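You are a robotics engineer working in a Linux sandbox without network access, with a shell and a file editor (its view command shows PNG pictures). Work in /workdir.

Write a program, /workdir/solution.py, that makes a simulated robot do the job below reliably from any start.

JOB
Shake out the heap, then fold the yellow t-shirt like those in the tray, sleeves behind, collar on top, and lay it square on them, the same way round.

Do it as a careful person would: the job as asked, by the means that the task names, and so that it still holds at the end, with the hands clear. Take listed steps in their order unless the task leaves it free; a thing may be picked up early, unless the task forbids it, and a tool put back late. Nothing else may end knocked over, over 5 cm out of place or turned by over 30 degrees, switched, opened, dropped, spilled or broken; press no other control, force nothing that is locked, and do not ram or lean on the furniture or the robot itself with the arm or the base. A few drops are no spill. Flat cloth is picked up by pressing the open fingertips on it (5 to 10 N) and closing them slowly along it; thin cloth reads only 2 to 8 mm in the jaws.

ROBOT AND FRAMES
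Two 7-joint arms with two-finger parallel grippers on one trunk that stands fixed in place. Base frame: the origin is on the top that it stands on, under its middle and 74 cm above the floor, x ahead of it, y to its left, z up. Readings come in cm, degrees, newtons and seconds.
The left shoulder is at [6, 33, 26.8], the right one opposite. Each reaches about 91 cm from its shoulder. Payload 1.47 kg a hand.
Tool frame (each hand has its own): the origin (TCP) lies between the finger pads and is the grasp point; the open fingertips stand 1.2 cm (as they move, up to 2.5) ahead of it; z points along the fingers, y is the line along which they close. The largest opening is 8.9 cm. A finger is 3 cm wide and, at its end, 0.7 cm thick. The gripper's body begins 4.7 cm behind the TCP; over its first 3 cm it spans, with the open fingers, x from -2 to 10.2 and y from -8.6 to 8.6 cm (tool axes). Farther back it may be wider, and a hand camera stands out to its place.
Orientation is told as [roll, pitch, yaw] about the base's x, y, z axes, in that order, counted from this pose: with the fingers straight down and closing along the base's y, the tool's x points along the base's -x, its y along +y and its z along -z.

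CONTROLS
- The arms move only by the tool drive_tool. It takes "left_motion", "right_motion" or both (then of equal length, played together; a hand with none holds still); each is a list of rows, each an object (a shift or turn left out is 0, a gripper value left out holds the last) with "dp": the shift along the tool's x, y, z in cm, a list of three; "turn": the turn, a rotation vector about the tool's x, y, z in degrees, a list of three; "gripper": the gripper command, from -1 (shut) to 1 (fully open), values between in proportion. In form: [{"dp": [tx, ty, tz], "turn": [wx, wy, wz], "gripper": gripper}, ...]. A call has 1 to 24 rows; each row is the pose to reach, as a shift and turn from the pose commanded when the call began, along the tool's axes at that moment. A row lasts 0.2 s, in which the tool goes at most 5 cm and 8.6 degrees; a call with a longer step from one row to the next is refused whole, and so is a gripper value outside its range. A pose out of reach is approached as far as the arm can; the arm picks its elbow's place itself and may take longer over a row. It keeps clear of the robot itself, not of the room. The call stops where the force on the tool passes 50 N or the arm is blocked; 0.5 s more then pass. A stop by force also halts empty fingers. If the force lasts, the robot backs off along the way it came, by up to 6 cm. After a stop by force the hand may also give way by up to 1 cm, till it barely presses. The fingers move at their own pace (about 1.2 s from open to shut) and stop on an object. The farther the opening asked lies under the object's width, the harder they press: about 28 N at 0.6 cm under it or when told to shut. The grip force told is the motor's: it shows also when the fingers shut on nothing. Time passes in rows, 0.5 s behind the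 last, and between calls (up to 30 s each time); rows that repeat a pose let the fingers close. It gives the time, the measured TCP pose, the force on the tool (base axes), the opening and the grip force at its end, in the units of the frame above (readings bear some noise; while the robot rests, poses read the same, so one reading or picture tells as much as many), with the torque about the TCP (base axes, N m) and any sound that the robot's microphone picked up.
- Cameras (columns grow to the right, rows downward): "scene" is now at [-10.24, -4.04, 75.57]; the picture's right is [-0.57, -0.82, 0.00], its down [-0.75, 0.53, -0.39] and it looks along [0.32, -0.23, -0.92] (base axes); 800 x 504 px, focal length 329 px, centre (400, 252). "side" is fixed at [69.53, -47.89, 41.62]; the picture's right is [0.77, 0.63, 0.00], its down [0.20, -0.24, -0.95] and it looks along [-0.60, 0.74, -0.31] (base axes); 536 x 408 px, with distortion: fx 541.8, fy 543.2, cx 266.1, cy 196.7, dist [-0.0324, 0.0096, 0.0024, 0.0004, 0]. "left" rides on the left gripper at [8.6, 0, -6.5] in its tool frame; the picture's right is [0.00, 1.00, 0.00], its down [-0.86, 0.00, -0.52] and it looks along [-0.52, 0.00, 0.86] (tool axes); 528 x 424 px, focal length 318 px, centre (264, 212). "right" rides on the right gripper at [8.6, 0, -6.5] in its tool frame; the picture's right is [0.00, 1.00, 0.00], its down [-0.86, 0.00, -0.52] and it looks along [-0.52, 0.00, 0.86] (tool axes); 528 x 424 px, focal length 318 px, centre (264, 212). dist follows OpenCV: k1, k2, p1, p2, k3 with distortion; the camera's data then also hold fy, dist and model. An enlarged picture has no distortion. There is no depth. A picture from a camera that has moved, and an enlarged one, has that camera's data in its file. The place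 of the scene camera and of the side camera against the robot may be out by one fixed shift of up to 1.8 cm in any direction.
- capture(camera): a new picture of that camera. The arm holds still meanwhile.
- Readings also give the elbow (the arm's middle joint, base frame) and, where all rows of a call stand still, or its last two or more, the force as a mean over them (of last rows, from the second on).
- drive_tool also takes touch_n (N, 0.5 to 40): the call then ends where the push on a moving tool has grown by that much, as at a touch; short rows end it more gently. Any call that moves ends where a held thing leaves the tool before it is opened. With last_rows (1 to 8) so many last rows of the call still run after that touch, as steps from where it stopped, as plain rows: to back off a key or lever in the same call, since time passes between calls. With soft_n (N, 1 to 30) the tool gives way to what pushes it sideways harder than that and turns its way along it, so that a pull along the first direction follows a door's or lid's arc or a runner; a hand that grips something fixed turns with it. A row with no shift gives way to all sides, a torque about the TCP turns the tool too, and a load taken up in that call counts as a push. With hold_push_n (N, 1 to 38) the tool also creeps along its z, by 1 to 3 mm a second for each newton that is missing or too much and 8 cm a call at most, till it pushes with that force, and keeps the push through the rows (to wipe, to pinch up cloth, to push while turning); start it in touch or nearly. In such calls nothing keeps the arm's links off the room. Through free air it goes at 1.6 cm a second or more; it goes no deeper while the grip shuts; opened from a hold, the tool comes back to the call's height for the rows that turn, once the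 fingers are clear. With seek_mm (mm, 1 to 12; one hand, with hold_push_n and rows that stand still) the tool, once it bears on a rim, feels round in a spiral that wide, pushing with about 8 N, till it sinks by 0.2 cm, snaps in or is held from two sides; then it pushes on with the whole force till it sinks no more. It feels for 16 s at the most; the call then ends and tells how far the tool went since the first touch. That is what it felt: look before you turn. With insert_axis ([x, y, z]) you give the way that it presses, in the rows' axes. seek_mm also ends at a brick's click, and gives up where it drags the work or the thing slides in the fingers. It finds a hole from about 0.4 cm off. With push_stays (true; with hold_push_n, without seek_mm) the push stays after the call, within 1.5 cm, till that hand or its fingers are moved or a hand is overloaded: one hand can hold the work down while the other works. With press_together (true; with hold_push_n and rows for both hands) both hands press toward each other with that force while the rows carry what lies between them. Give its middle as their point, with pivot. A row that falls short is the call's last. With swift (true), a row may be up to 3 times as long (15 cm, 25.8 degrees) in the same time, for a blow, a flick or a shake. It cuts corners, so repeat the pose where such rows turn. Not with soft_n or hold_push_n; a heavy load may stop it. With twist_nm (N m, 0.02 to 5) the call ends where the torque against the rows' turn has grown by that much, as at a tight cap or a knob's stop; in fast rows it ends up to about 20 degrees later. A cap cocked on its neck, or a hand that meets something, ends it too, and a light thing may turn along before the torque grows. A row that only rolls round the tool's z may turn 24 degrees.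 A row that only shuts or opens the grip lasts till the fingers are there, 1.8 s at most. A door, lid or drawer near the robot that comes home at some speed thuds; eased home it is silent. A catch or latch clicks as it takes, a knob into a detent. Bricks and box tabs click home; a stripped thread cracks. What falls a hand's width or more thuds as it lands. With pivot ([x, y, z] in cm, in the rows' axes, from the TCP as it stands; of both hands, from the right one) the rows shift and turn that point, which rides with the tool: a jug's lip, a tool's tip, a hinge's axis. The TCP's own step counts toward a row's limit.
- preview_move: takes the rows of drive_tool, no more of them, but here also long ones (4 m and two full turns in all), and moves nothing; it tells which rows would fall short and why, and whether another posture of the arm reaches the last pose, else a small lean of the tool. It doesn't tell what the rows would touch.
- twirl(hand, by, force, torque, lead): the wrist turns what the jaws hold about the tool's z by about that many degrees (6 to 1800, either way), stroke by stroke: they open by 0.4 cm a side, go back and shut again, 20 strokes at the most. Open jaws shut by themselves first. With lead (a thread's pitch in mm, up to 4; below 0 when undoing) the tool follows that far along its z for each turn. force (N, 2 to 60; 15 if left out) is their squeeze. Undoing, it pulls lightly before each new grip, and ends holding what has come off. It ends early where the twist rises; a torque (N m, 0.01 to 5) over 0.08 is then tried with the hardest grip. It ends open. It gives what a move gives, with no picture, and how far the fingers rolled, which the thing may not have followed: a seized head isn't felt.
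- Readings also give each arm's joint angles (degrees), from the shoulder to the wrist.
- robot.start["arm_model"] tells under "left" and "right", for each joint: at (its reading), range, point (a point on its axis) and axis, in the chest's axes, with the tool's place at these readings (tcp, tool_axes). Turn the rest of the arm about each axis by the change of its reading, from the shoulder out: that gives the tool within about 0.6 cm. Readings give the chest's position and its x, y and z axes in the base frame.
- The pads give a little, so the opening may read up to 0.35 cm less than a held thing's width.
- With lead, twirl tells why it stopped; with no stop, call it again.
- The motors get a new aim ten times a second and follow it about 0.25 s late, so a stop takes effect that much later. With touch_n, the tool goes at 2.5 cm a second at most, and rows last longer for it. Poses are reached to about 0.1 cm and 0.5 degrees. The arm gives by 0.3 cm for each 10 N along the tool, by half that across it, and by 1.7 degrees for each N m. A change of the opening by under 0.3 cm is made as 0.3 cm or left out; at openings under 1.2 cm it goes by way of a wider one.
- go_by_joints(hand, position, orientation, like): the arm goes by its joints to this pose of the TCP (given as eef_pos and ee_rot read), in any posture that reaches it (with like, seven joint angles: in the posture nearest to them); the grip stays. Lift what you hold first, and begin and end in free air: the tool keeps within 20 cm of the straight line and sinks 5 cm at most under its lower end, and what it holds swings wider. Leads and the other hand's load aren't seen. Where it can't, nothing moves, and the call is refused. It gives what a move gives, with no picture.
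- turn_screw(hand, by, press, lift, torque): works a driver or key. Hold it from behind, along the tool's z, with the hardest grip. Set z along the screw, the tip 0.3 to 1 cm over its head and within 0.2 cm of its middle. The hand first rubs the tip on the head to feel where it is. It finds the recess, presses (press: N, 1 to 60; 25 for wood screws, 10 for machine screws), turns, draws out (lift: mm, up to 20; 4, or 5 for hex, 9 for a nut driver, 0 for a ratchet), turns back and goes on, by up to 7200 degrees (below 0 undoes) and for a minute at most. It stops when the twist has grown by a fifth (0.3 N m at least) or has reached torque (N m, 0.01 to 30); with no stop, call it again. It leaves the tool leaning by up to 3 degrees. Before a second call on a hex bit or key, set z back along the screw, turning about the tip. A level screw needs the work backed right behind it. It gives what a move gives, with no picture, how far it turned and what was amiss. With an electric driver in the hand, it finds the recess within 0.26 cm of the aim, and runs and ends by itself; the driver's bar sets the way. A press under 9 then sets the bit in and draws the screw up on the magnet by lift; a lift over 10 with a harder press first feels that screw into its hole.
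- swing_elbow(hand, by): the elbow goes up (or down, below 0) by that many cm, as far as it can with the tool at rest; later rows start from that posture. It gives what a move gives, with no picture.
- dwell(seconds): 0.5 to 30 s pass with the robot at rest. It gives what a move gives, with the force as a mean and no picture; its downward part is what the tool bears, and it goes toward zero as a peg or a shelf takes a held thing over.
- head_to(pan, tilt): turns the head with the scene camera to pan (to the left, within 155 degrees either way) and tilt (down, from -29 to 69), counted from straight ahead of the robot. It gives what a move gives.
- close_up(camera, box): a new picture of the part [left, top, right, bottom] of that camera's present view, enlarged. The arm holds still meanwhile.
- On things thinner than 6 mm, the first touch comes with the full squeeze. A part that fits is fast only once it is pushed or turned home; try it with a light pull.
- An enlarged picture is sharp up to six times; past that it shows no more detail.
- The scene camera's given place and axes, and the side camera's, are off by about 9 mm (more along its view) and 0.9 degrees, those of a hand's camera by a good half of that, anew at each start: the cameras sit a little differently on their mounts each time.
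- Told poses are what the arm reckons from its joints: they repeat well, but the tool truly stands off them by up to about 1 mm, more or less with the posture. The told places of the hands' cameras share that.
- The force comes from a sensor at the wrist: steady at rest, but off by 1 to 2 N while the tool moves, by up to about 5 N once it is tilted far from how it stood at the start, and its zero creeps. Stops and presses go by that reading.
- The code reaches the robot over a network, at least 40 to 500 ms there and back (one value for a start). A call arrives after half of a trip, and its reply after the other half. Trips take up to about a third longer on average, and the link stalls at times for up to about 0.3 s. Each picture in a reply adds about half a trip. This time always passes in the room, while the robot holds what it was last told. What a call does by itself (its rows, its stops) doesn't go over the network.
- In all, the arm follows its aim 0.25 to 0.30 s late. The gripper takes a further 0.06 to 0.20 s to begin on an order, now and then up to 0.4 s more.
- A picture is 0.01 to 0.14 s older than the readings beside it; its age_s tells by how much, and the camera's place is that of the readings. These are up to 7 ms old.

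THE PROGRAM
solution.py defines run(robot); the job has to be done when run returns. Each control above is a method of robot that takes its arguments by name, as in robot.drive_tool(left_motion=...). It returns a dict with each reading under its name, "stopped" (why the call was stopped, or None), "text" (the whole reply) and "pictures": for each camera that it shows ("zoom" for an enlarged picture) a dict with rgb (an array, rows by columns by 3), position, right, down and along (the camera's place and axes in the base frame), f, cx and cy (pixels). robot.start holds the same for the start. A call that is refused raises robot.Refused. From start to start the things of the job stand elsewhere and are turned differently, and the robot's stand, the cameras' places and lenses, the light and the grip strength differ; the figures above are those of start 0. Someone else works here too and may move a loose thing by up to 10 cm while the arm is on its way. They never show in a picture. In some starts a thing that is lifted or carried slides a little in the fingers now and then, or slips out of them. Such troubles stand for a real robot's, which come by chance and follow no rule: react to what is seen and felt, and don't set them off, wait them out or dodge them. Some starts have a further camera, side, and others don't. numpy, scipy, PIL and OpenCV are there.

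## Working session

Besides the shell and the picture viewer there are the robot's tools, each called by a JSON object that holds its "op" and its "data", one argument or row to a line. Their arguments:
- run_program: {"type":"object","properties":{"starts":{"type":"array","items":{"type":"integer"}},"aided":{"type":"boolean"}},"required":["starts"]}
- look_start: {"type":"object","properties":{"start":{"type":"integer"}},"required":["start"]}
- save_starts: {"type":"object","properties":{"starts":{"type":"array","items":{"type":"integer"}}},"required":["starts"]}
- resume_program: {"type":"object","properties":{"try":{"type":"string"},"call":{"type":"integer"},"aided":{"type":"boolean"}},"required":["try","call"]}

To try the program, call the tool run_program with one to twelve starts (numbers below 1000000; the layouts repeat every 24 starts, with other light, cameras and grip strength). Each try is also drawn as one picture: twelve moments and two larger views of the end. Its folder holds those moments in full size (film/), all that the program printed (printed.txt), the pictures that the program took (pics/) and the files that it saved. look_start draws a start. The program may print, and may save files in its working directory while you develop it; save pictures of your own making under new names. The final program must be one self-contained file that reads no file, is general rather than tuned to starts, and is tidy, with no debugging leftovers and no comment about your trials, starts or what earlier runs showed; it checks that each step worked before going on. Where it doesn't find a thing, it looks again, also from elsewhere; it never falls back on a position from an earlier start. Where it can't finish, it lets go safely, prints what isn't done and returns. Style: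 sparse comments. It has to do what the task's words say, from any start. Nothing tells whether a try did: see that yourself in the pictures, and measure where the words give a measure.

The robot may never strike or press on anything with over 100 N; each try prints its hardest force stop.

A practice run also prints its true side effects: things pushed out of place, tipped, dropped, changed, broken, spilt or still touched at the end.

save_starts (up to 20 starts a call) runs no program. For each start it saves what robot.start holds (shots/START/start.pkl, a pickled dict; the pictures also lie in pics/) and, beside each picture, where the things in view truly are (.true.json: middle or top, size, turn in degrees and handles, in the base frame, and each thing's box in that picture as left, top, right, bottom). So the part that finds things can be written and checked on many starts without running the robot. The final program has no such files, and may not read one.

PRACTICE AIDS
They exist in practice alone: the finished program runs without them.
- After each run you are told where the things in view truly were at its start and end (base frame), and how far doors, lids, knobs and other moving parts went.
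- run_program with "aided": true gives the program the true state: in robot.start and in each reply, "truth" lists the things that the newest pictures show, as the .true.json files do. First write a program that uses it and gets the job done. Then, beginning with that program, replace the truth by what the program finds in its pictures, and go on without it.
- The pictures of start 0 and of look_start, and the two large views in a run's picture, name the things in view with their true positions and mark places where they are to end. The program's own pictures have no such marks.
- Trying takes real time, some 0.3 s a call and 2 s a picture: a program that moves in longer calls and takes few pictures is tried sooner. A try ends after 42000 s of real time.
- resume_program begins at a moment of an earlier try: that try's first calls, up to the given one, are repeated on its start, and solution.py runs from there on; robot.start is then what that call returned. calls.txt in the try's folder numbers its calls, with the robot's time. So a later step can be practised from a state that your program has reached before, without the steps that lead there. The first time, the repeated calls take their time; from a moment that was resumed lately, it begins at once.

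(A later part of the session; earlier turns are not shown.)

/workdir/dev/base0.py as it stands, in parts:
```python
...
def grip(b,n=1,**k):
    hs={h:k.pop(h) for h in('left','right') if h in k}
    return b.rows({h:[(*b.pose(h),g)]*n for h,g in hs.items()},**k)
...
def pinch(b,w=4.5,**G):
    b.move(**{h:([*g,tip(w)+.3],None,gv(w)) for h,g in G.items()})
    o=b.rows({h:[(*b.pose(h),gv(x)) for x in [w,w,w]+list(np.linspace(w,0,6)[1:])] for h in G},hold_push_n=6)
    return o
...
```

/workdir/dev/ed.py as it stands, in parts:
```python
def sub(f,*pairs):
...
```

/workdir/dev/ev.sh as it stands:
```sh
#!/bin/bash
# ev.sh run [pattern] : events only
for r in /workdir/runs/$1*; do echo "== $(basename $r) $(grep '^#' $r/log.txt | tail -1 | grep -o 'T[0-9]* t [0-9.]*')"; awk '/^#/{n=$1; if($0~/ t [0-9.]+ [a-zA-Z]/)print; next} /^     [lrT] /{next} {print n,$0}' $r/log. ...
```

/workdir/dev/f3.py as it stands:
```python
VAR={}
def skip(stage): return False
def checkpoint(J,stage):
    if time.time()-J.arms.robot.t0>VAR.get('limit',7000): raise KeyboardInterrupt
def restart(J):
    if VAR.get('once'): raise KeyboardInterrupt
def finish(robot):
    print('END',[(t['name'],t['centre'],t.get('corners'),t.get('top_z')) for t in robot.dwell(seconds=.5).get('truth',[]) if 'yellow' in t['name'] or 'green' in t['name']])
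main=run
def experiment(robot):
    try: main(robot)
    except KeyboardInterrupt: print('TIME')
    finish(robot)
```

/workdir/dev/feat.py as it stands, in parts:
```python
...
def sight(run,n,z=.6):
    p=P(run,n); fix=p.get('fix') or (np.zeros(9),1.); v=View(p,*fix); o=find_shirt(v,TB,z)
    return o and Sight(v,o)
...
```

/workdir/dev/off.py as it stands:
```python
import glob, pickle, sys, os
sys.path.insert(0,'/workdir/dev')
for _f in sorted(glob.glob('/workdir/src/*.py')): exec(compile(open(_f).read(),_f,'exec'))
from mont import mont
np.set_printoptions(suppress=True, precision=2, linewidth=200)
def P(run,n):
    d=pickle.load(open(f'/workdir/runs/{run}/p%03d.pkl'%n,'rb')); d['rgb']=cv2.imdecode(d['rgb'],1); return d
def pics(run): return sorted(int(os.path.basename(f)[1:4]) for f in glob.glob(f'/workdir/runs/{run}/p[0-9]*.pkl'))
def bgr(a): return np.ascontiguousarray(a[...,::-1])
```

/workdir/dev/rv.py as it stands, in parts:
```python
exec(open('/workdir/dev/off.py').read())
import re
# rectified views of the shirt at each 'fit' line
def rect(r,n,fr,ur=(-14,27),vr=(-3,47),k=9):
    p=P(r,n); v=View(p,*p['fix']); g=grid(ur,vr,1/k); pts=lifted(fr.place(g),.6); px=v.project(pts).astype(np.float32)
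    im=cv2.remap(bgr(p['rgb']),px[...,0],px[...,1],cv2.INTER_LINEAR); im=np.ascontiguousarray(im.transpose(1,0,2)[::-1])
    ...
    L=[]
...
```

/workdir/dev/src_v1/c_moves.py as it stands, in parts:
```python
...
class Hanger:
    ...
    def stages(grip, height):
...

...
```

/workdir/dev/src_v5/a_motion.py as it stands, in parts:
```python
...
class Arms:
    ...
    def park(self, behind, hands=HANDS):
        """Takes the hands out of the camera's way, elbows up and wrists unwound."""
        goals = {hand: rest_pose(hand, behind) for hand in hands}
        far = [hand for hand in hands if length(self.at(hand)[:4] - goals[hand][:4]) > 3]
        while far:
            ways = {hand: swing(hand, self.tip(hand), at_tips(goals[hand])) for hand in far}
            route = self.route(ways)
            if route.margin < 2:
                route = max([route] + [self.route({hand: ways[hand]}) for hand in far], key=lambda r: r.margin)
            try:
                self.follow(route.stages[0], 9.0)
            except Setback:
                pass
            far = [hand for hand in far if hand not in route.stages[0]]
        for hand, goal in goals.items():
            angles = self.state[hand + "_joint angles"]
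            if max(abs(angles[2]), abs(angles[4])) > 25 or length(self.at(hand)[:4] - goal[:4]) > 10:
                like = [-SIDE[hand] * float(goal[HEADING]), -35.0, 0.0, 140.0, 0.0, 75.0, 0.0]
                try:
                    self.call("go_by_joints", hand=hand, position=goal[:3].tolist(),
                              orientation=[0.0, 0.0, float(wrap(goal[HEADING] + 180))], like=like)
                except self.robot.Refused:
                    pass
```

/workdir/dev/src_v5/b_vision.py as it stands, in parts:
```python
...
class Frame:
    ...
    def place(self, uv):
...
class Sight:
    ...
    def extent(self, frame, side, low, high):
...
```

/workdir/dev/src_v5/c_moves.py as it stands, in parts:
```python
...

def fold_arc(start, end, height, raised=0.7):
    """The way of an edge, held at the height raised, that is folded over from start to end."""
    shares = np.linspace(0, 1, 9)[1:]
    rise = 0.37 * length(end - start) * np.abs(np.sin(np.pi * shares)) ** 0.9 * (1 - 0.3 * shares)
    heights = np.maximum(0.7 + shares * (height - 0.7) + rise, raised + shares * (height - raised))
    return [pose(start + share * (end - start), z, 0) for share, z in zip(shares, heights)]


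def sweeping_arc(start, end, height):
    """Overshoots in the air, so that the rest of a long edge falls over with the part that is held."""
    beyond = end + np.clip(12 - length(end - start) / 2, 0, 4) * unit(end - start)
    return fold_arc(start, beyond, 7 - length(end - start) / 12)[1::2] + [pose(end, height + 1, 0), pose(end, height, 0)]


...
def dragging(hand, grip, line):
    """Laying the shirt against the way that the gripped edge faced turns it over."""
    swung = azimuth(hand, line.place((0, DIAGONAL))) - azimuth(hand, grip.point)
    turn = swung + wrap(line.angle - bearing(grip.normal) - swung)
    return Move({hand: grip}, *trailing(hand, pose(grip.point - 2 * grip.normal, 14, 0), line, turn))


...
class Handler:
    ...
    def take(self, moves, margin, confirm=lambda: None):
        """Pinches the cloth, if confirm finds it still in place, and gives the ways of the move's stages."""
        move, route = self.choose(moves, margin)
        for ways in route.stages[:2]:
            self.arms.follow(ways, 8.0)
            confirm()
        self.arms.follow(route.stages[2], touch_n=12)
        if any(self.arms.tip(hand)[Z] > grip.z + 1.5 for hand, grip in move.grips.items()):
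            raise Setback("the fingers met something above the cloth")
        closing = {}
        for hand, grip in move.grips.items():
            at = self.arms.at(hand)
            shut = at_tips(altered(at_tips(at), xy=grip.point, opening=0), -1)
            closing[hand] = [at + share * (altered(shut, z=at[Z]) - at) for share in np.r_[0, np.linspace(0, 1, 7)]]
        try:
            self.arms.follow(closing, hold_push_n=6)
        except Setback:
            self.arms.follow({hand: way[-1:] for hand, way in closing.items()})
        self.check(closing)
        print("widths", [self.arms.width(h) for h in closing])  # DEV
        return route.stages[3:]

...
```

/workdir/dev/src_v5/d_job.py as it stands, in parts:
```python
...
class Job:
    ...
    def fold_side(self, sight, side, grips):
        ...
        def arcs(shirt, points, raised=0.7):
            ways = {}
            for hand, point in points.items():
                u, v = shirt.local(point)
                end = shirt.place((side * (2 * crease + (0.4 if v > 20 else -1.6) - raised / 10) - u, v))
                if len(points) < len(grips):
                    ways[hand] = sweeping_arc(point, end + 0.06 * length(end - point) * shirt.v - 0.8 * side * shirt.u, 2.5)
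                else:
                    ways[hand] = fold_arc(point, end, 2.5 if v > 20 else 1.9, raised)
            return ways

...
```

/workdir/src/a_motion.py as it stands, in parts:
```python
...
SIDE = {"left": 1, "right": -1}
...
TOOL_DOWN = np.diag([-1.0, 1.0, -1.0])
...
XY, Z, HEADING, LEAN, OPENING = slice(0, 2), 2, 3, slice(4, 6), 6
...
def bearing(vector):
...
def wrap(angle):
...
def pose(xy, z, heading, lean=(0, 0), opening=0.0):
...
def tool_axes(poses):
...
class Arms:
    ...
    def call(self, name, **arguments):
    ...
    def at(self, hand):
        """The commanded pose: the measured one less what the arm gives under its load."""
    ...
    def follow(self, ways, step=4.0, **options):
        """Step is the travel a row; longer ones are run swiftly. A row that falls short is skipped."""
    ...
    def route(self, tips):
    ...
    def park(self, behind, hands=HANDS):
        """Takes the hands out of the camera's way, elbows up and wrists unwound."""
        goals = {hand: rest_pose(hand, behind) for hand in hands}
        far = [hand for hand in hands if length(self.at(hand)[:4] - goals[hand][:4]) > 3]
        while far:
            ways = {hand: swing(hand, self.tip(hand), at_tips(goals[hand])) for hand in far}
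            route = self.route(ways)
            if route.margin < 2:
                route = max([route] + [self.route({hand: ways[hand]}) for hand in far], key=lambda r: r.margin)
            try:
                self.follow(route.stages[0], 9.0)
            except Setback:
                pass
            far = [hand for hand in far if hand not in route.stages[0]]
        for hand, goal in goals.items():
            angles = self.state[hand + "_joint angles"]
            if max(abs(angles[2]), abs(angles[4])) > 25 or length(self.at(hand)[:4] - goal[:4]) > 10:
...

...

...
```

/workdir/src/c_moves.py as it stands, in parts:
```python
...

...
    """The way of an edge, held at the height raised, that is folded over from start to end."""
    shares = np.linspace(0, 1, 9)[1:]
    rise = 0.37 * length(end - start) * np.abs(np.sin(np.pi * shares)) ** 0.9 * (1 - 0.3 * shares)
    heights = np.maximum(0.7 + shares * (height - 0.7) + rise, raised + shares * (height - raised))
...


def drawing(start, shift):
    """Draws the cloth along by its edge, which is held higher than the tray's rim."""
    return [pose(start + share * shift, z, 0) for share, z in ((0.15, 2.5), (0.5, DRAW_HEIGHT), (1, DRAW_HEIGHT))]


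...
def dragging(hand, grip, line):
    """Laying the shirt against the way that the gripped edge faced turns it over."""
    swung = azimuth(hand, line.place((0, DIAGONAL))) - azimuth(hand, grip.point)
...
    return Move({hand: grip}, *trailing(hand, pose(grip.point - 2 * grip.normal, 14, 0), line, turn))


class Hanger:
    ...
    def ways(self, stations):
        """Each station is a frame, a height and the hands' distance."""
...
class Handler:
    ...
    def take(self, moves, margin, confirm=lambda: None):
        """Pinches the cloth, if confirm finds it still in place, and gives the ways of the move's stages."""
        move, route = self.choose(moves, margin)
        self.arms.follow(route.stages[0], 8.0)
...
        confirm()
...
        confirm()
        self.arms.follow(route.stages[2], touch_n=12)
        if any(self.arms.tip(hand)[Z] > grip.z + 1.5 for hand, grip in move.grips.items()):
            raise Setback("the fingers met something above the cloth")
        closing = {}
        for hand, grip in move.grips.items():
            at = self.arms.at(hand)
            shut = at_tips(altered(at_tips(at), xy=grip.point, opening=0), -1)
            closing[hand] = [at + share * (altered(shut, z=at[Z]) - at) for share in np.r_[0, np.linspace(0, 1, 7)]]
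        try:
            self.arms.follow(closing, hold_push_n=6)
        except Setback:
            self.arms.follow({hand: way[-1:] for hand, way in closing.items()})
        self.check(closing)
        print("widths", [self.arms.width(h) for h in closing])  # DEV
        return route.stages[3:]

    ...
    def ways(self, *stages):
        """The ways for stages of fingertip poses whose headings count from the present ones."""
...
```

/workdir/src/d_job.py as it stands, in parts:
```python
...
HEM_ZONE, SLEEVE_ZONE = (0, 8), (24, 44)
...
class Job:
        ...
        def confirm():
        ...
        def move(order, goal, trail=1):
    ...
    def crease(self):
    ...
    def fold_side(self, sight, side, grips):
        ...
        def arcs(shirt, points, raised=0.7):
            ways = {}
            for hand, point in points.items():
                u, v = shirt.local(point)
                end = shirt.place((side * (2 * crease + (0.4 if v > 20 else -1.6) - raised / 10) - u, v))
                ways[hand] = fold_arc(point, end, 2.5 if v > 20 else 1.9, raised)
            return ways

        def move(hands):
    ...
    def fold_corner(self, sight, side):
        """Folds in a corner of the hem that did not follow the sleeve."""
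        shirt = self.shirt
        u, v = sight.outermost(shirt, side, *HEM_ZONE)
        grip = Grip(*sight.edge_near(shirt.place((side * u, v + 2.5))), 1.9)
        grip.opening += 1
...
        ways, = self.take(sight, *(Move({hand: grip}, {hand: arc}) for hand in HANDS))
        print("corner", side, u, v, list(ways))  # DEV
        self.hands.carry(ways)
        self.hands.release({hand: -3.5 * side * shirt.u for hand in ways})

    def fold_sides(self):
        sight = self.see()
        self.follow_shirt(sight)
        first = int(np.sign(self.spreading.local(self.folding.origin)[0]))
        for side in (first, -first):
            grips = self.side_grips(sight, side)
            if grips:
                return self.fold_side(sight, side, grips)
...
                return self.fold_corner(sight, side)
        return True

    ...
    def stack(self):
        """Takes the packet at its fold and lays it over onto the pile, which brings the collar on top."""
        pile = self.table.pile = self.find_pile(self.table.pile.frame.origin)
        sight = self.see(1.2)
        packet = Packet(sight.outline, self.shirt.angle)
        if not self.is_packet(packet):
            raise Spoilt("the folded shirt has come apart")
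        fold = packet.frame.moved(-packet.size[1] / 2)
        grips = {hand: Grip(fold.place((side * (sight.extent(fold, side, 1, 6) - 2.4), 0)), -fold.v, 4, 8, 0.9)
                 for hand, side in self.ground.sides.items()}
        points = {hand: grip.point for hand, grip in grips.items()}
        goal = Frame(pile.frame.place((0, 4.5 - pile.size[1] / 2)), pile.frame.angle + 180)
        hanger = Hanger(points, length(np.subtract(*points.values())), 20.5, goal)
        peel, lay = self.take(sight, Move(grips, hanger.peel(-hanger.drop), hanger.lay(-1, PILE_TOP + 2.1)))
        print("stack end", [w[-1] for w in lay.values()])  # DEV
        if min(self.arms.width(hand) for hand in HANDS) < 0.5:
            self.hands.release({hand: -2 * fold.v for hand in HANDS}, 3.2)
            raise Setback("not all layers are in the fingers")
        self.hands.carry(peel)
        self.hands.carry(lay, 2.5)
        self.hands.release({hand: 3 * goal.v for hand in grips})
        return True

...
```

View /workdir/view/a.jpg

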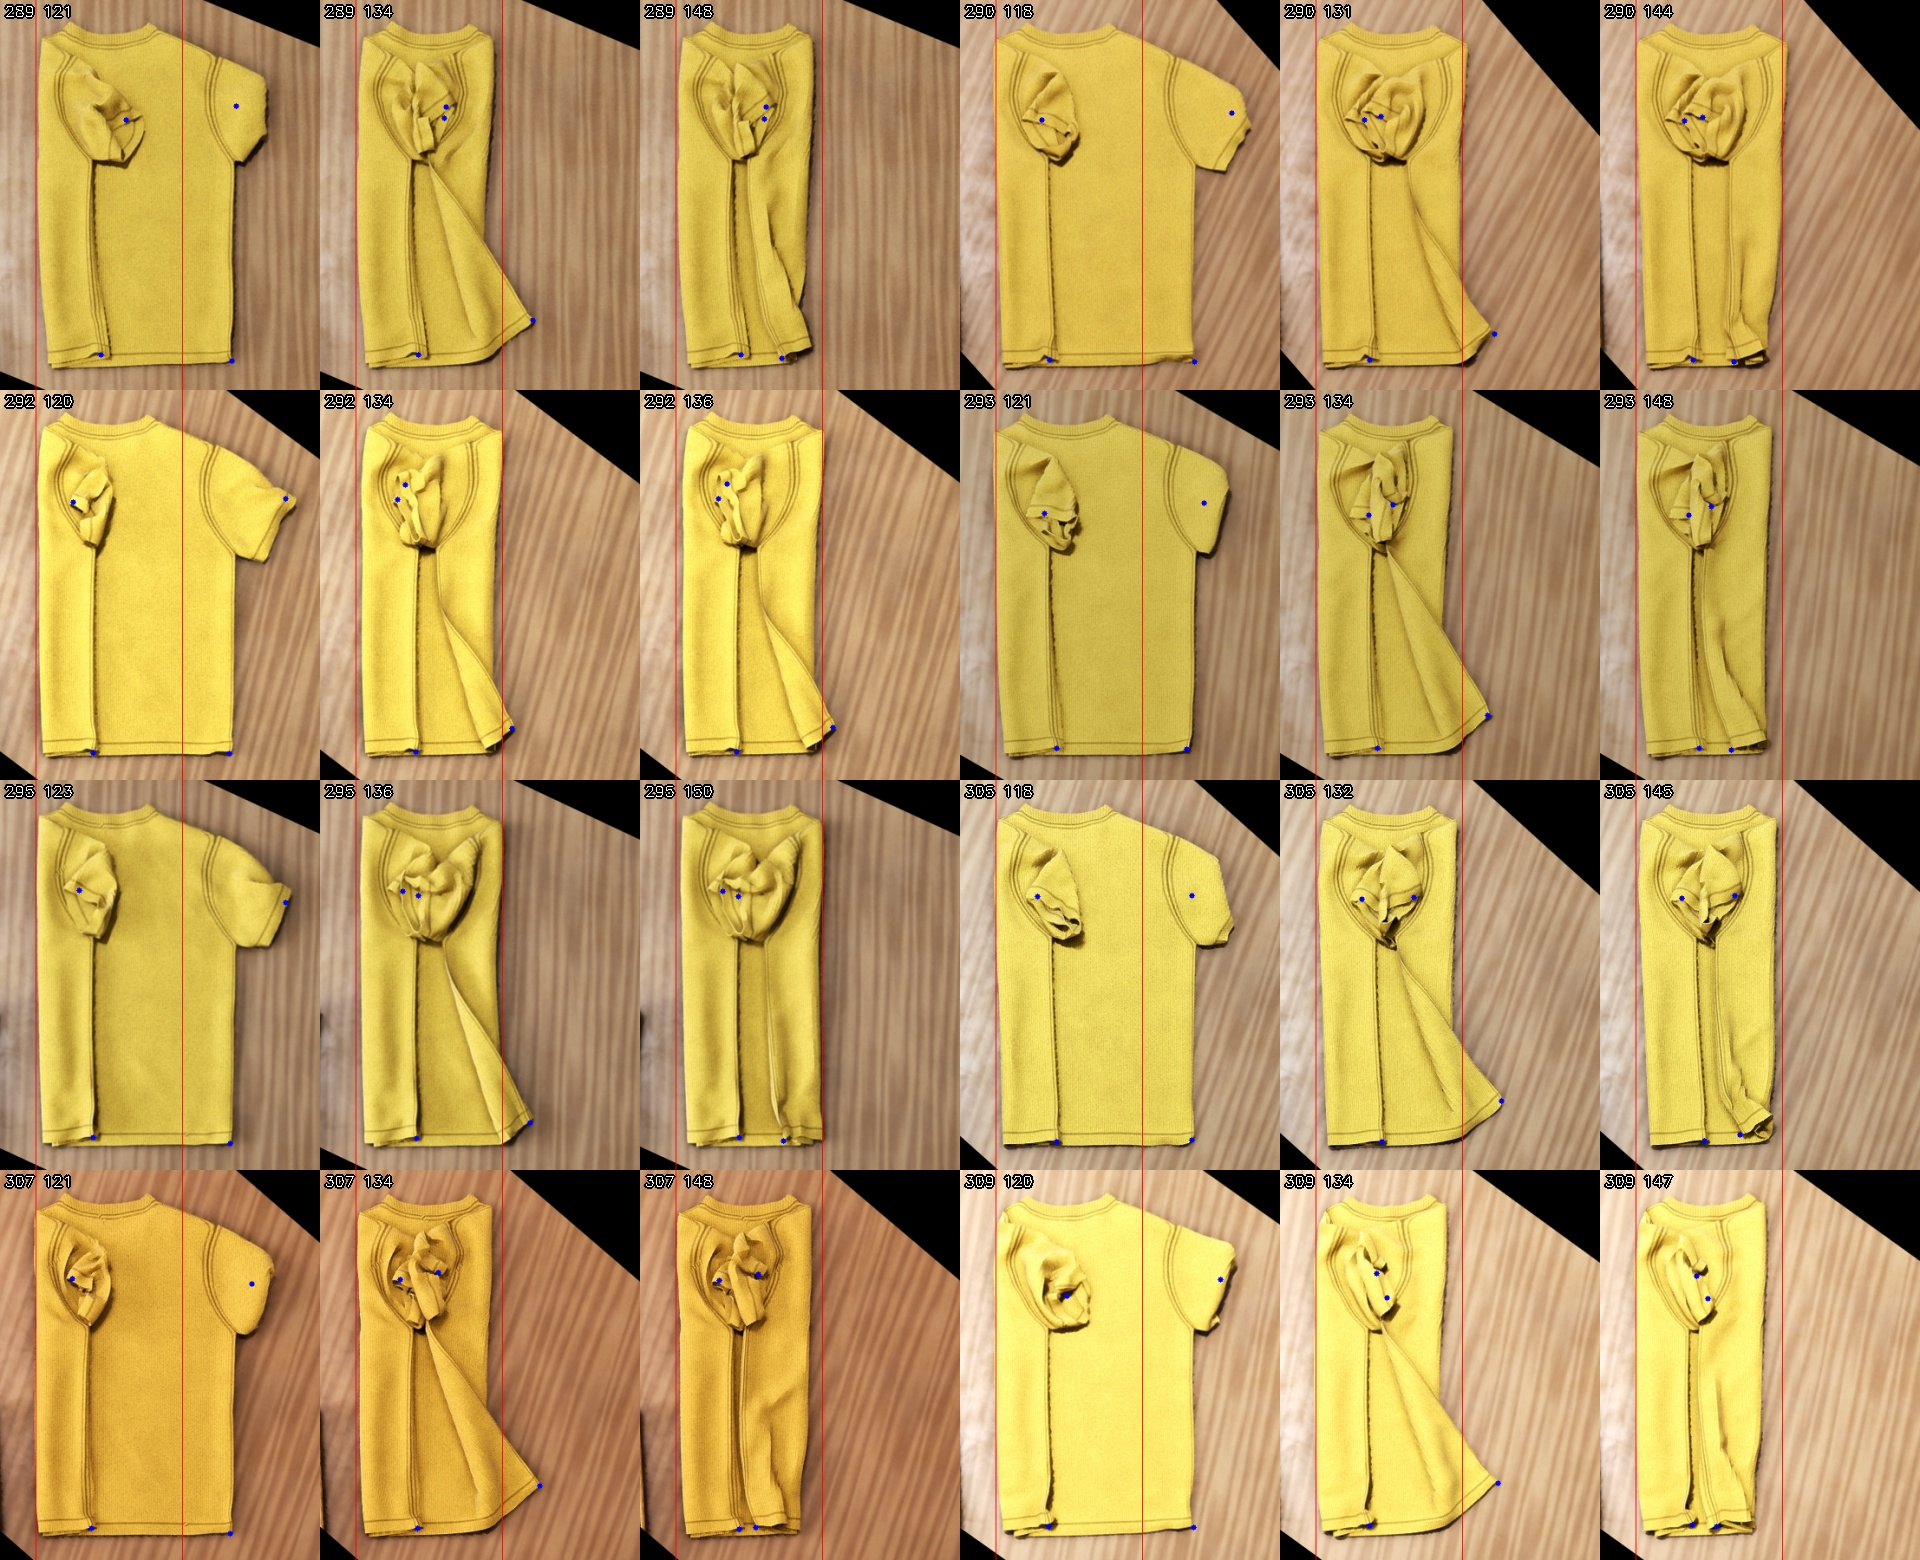

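```bash
cd /workdir
python3 - <<'E'
import re,glob
for f in sorted(glob.glob('runs/035*/log.txt')):
    s=open(f).read(); out=[]
    for l in s[s.index('STAGE fold_sides'):].split('\n'):
        if l.startswith('STAGE'): out.append('|'+l[6:12])
        if l.startswith('     T'): z=l.split(',')[-1].strip(' ]'); out.append(z) if out[-1]!=z else 0
        if l.startswith('edges'): break
    t=' '.join(out); print(f[14:17],[x.split()[-1] for x in t.split('|')[1:-2]],t[t.index('|pat'):])
E
python3 - <<'E'
exec(open('/workdir/dev/ed.py').read())
sub('c',('def sweeping_arc','def drawing'),'',
'''def fold_arc(start, end, height, raised=0.7):''','''def fold_arc(start, end, height, raised=0.7, turn=0.0):''',
'''    return [pose(start + share * (end - start), z, 0) for share, z in zip(shares, heights)]''',
'''    return [pose(start + share * (end - start), z, min(2 * share, 1) * turn) for share, z in zip(shares, heights)]''',
'''    turn = swung + wrap(line.angle - bearing(grip.normal) - swung)''','''    turn = swung + np.clip(wrap(line.angle - bearing(grip.normal) - swung), -100, 100)''',
'''        for ways in route.stages[:2]:
            self.arms.follow(ways, 8.0)
            confirm()
''','''        self.arms.follow(route.stages[0], 8.0)
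        for hand in move.grips:
            self.arms.spare_mast(hand)
        confirm()
        self.arms.follow(route.stages[1], 8.0)
        confirm()
''')
sub('d',('''                if len(points) < len(grips):''','''            return ways
'''),'''                ways[hand] = fold_arc(point, end, 2.5 if v > 20 else 1.9, raised)
''',
'''        arc = fold_arc(grip.point, shirt.place((side * (2 * self.crease() - 15.2), 3.5)), 1.9)
''','''        arc = fold_arc(grip.point, shirt.place((side * (2 * self.crease() - 14.8), 3.2)), 1.9,
                       turn=wrap(bearing(side * shirt.u) - bearing(grip.normal)))
''',
'''            if sight.extent(self.shirt, side, *HEM_ZONE) > self.crease() + 2.4:
''','''            waist = sight.extent(self.shirt, side, 15, 22)
            if sight.extent(self.shirt, side, *HEM_ZONE) > min(waist, self.crease()) + 2.2:
''',
'(0, 4.1 - pile.size[1] / 2)','(0, 4.5 - pile.size[1] / 2)')
sub('a',('''                like = [-SIDE[hand] * float(goal[HEADING])''','''                    pass

'''),'''                self.go_by_joints(hand, goal, (-SIDE[hand] * goal[HEADING], -35, 0, 140, 0, 75, 0))

    def spare_mast(self, hand):
        """Swings the elbow of an arm that reaches past the mast away from it."""
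        angles = np.array(self.state[hand + "_joint angles"])
        turn = min(angles[2] + 12, 158 - angles[0])
        if angles[0] > 90 and abs(self.state[hand + "_elbow"][1]) < 27.5 and turn > 8:
            self.go_by_joints(hand, self.at(hand), angles + turn * np.array([1, 0, -1, 0, 0, 0, 0]))

    def go_by_joints(self, hand, goal, like):
        orientation = Rotation.from_matrix(tool_axes(goal) @ TOOL_DOWN).as_euler("xyz", degrees=True)
        with contextlib.suppress(self.robot.Refused):
            self.call("go_by_joints", hand=hand, position=goal[:3].tolist(), orientation=orientation.tolist(),
                      like=[float(angle) for angle in like])
@@''','@@                    pass\n','')
E
tail -32 src/a_motion.py; grep -n "elbow\|joint angles" dev/mock.py; echo "VAR.update(limit=7200,once=1)" > dev/_v.py; dev/build.sh dev/f3.py dev/_rs.py dev/_v.py
```

```text
289 ['4.1', '4.6', '4.5', 'fold_s', '4.4', 'fold_i', '8.9'] |pat_do 8.6 8.5 8.2 8.3 |inspec
290 ['3.1', '3.7', '3.5', 'fold_s', '3.9', 'fold_i', '9.3'] |pat_do 9.3 9.2 9.5 9.4 8.4 |inspec
292 ['3.5', '4.2', 'fold_s', '4.8', 'fold_i', '9.0'] |pat_do 9.1 9.0 9.3 9.1 7.9 |inspec
293 ['3.2', '4.5', '4.4', 'fold_s', '4.5', 'fold_i', '9.0'] |pat_do 8.9 8.8 8.3 8.4 |inspec
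295 ['3.5', '4.0', '3.9', 'fold_s', '4.3', 'fold_i', '8.8'] |pat_do 8.6 8.7 8.5 8.6 |inspec
298 ['3.7', '4.3', '4.3', 'fold_s', '3.8', 'fold_i', '9.4'] |pat_do 9.3 9.2 8.8 8.5 |inspec
299 ['3.3', '4.2', '4.2', 'fold_s', '3.4', 'fold_i', '10.1'] |pat_do 10.2 9.9 9.6 8.1 |inspec
301 ['3.5', '3.9', '3.9', 'fold_s', '3.8', 'fold_i', '8.9'] |pat_do 8.9 8.8 8.7 7.9 |inspec
302 ['2.9', '4.5', '4.5', 'fold_s', '4.0', 'fold_i', '9.7'] |pat_do 9.6 9.5 9.0 8.8 8.3 8.5 |inspec
305 ['3.5', '4.7', '4.7', 'fold_s', '4.5', 'fold_i', '9.2'] |pat_do 9.2 9.1 8.7 8.5 8.1 8.2 |inspec
307 ['3.4', '4.4', '4.4', 'fold_s', '4.3', 'fold_i', '9.7'] |pat_do 8.3 8.9 8.8 8.9 8.7 8.8 |inspec
309 ['3.4', '4.7', '4.5', 'fold_s', '4.7', 'fold_i', '9.8'] |pat_do 9.8 9.9 9.8 10.1 10.0 9.4 9.5 |inspec
        """Takes the hands out of the camera's way, elbows up and wrists unwound."""
        goals = {hand: rest_pose(hand, behind) for hand in hands}
        far = [hand for hand in hands if length(self.at(hand)[:4] - goals[hand][:4]) > 3]
        while far:
            ways = {hand: swing(hand, self.tip(hand), at_tips(goals[hand])) for hand in far}
            route = self.route(ways)
            if route.margin < 2:
                route = max([route] + [self.route({hand: ways[hand]}) for hand in far], key=lambda r: r.margin)
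            try:
                self.follow(route.stages[0], 9.0)
            except Setback:
                pass
            far = [hand for hand in far if hand not in route.stages[0]]
        for hand, goal in goals.items():
            angles = self.state[hand + "_joint angles"]
            if max(abs(angles[2]), abs(angles[4])) > 25 or length(self.at(hand)[:4] - goal[:4]) > 10:
                self.go_by_joints(hand, goal, (-SIDE[hand] * goal[HEADING], -35, 0, 140, 0, 75, 0))

    def spare_mast(self, hand):
        """Swings the elbow of an arm that reaches past the mast away from it."""
        angles = np.array(self.state[hand + "_joint angles"])
        turn = min(angles[2] + 12, 158 - angles[0])
        if angles[0] > 90 and abs(self.state[hand + "_elbow"][1]) < 27.5 and turn > 8:
            self.go_by_joints(hand, self.at(hand), angles + turn * np.array([1, 0, -1, 0, 0, 0, 0]))

    def go_by_joints(self, hand, goal, like):
        orientation = Rotation.from_matrix(tool_axes(goal) @ TOOL_DOWN).as_euler("xyz", degrees=True)
        with contextlib.suppress(self.robot.Refused):
            self.call("go_by_joints", hand=hand, position=goal[:3].tolist(), orientation=orientation.tolist(),
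                      like=[float(angle) for angle in like])


12:        s.st[h+'_joint angles']=[0]*6+[SIDE[h]*(s.h[h]-azimuth(h,p))]
```

{"op": "resume_program", "data": {
  "try": "030_start36",
  "call": 123,
  "aided": true
}}

```text
start 36: the program ran to its end; ended at 310 s after 86 calls; force stops 0; side effects: none; picture: runs/038_start36/film.png
truly, at the start (base frame, cm): yellow t-shirt middle [14.1, -15.7, 3.2], its own corners (two of the hem, then the upper outer ends) [[14.5, -23.6, 0.1], [13.6, -16.4, 0.1], [23.9, -10.8, 0.1], [6.4, -21.2, 0.1]], the middle of its top edge [16.3, -7.3, 0.5], 20% lying open
truly, at the end (base frame, cm): yellow t-shirt middle [-15.3, -24.6, 6.1], its own corners (two of the hem, then the upper outer ends) [[-22.5, -19.4, 4.8], [-11.0, -17.0, 5.1], [-10.8, -18.4, 7.1], [-17.4, -23.3, 5.1]], the middle of its top edge [-16.5, -12.4, 4.7], 28% lying open; folded green t-shirt middle [-16.1, -24.0, 3.6], turned 5.0 degrees; folded blue t-shirt middle [-16.7, -24.0, 1.5], turned 2.0 degrees; clothes tray middle [-16.4, -24.3, 1.3], turned -86.0 degrees
```

```bash
cd /workdir && dev/ev.sh 038 . 220 | head -80; python3 dev/tr.py 038; wc -l src/*.py
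```

```text
== 038_start36 T1724 t 309.7
 RESUME 030_start36 123 {'limit': 7200, 'once': 1}
#124 
#124 pile [-16.3 -24. ] 95.92 [18.8 22.8]
#124 table 46.5 84.5 44.0 42.0 place [-24. 6.] 186.0
#124 STAGE <lambda>
#124 STAGE fold_sides
#127 SEE
#127 fit [-22.9 5.7] 185.40 0.16 0.44 [[9.2, 9.7, 9.9, 10.0], [16.0, 16.0, 21.2, 20.4]]
#128 take margin 5.27 {'l': ([ -55.8, 23.7, 3.1, -165.9, -1. , 3.9, 3.8])}
#134 widths [0.24]
#134 side 1 ['left'] [([19. , 30.7]), ([14.1, 3.5])] 0 9.3
#138 STAGE fold_sides
#140 SEE
#140 fit [-22.9 5.2] 185.36 0.13 0.48 [[8.7, 9.3, 9.4, 9.5], [12.1, 11.3, 10.2, 9.9]]
#141 take margin 4.63 {'l': ([ -28.2, 17.4, 2.9, -168.9, -0.8, 3.9, 5.1])}
#147 widths [0.4]
#147 corner 1 12.07 1.46 ['left']
#151 STAGE fold_sides
#153 SEE
#153 fit [-22.5 4.5] 183.73 0.24 0.96 [[8.3, 9.4, 9.4, 9.5], [8.8, 9.5, 9.9, 10.0]]
#153 STAGE fold_in_half
#155 SEE
#155 packet [-44.2 3.2] -176.38 [19.4 43.7] 0.90
#155 fit [-22.5 4.5] 184.23 0.38 1.31 [[8.2, 9.2, 9.1, 9.2], [8.7, 9.6, 10.1, 10.2]]
#156 take margin 3.41 {'r': ([-22.3, -1.5, 3. , 274.2, -0.6, -7.9, 4.8]), 'l': ([ -22.8, 10.3, 3. , -265.8, 8.4, -5.3, 4.8])}
#162 widths [0.43, 0.4]
#166 STAGE fold_in_half
#168 SEE
#168 packet [-57.2 2.5] 189.12 [19.8 22.4] 0.88
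#168 STAGE stack
#171 pile [-16.2 -23.9] 95.94 [18.8 22.8]
#174 SEE
#174 packet [-57.2 2.5] 189.09 [19.8 22.4] 0.88
#175 take margin 0.88 {'r': ([-45.5, -3.5, 2.9, 99.1, 9.3, -7.5, 6.2]), 'l': ([ -47.9, 11.8, 2.9, -260.9, 6.5, 10. , 6.2])}
#183 widths [0.84, 0.72]
#183 stack end [([ -8.4, -29.3, 8.8, 185.9, -9. , 15.6, 0. ]), ([ -24. , -29.7, 7.7, -174.1, -30. , 52. , 0. ])]
#188 STAGE pat_down
#193 drive_tool [2] {'touch_n': 3} T1519 t 285.7 stopped in row 2 (right hand): the force on the tool changed by as much as was asked; the commanded pose now lies on the row's line, as far along as the tool got 
#193 ! stopped in row 2 (right hand): the force on the tool changed by as much as was asked; the commanded pose now lies on the row's line, as far along as the tool got
#198 drive_tool [2] {'touch_n': 3} T1606 t 292.7 stopped in row 2 (right hand): the force on the tool changed by as much as was asked; the commanded pose now lies on the row's line, as far along as the tool got 
#198 ! stopped in row 2 (right hand): the force on the tool changed by as much as was asked; the commanded pose now lies on the row's line, as far along as the tool got
#203 drive_tool [2] {'touch_n': 3} T1677 t 300.2 stopped in row 2 (right hand): the force on the tool changed by as much as was asked; the commanded pose now lies on the row's line, as far along as the tool got 
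#203 ! stopped in row 2 (right hand): the force on the tool changed by as much as was asked; the commanded pose now lies on the row's line, as far along as the tool got
#205 STAGE inspect
#208 SEE
#208 edges [-0.4 -0.6 0.9 1.2] 0.56 [19.3 23.5] 0.87
#209 END [('yellow t-shirt', [-15.3, -24.6, 6.1], [[-8.5, -12.2, 4.7], [-25.3, -14.0, 4.8], [-24.1, -34.5, 5.9], [-5.8, -32.9, 5.5]], 8.3), ('folded green t-shirt', [-16.1, -24.0, 3.6], None, None)]
 36 208 ( -8.9  -9.8 5.9) (  9.5  -9.8 5.5) ( -8.3  10.8 4.8) (  8.6  11.1 4.7) neck [ 0.6 11.6] 4.7 c [ 0.7 -0.7] 6.1 top 8.3 own [[-6, 5], [6, 7], [6, 5], [-1, 1]] est [-0.1  0.1] 0.9
  399 src/a_motion.py
  397 src/b_vision.py
  265 src/c_moves.py
  424 src/d_job.py
 1485 total
```

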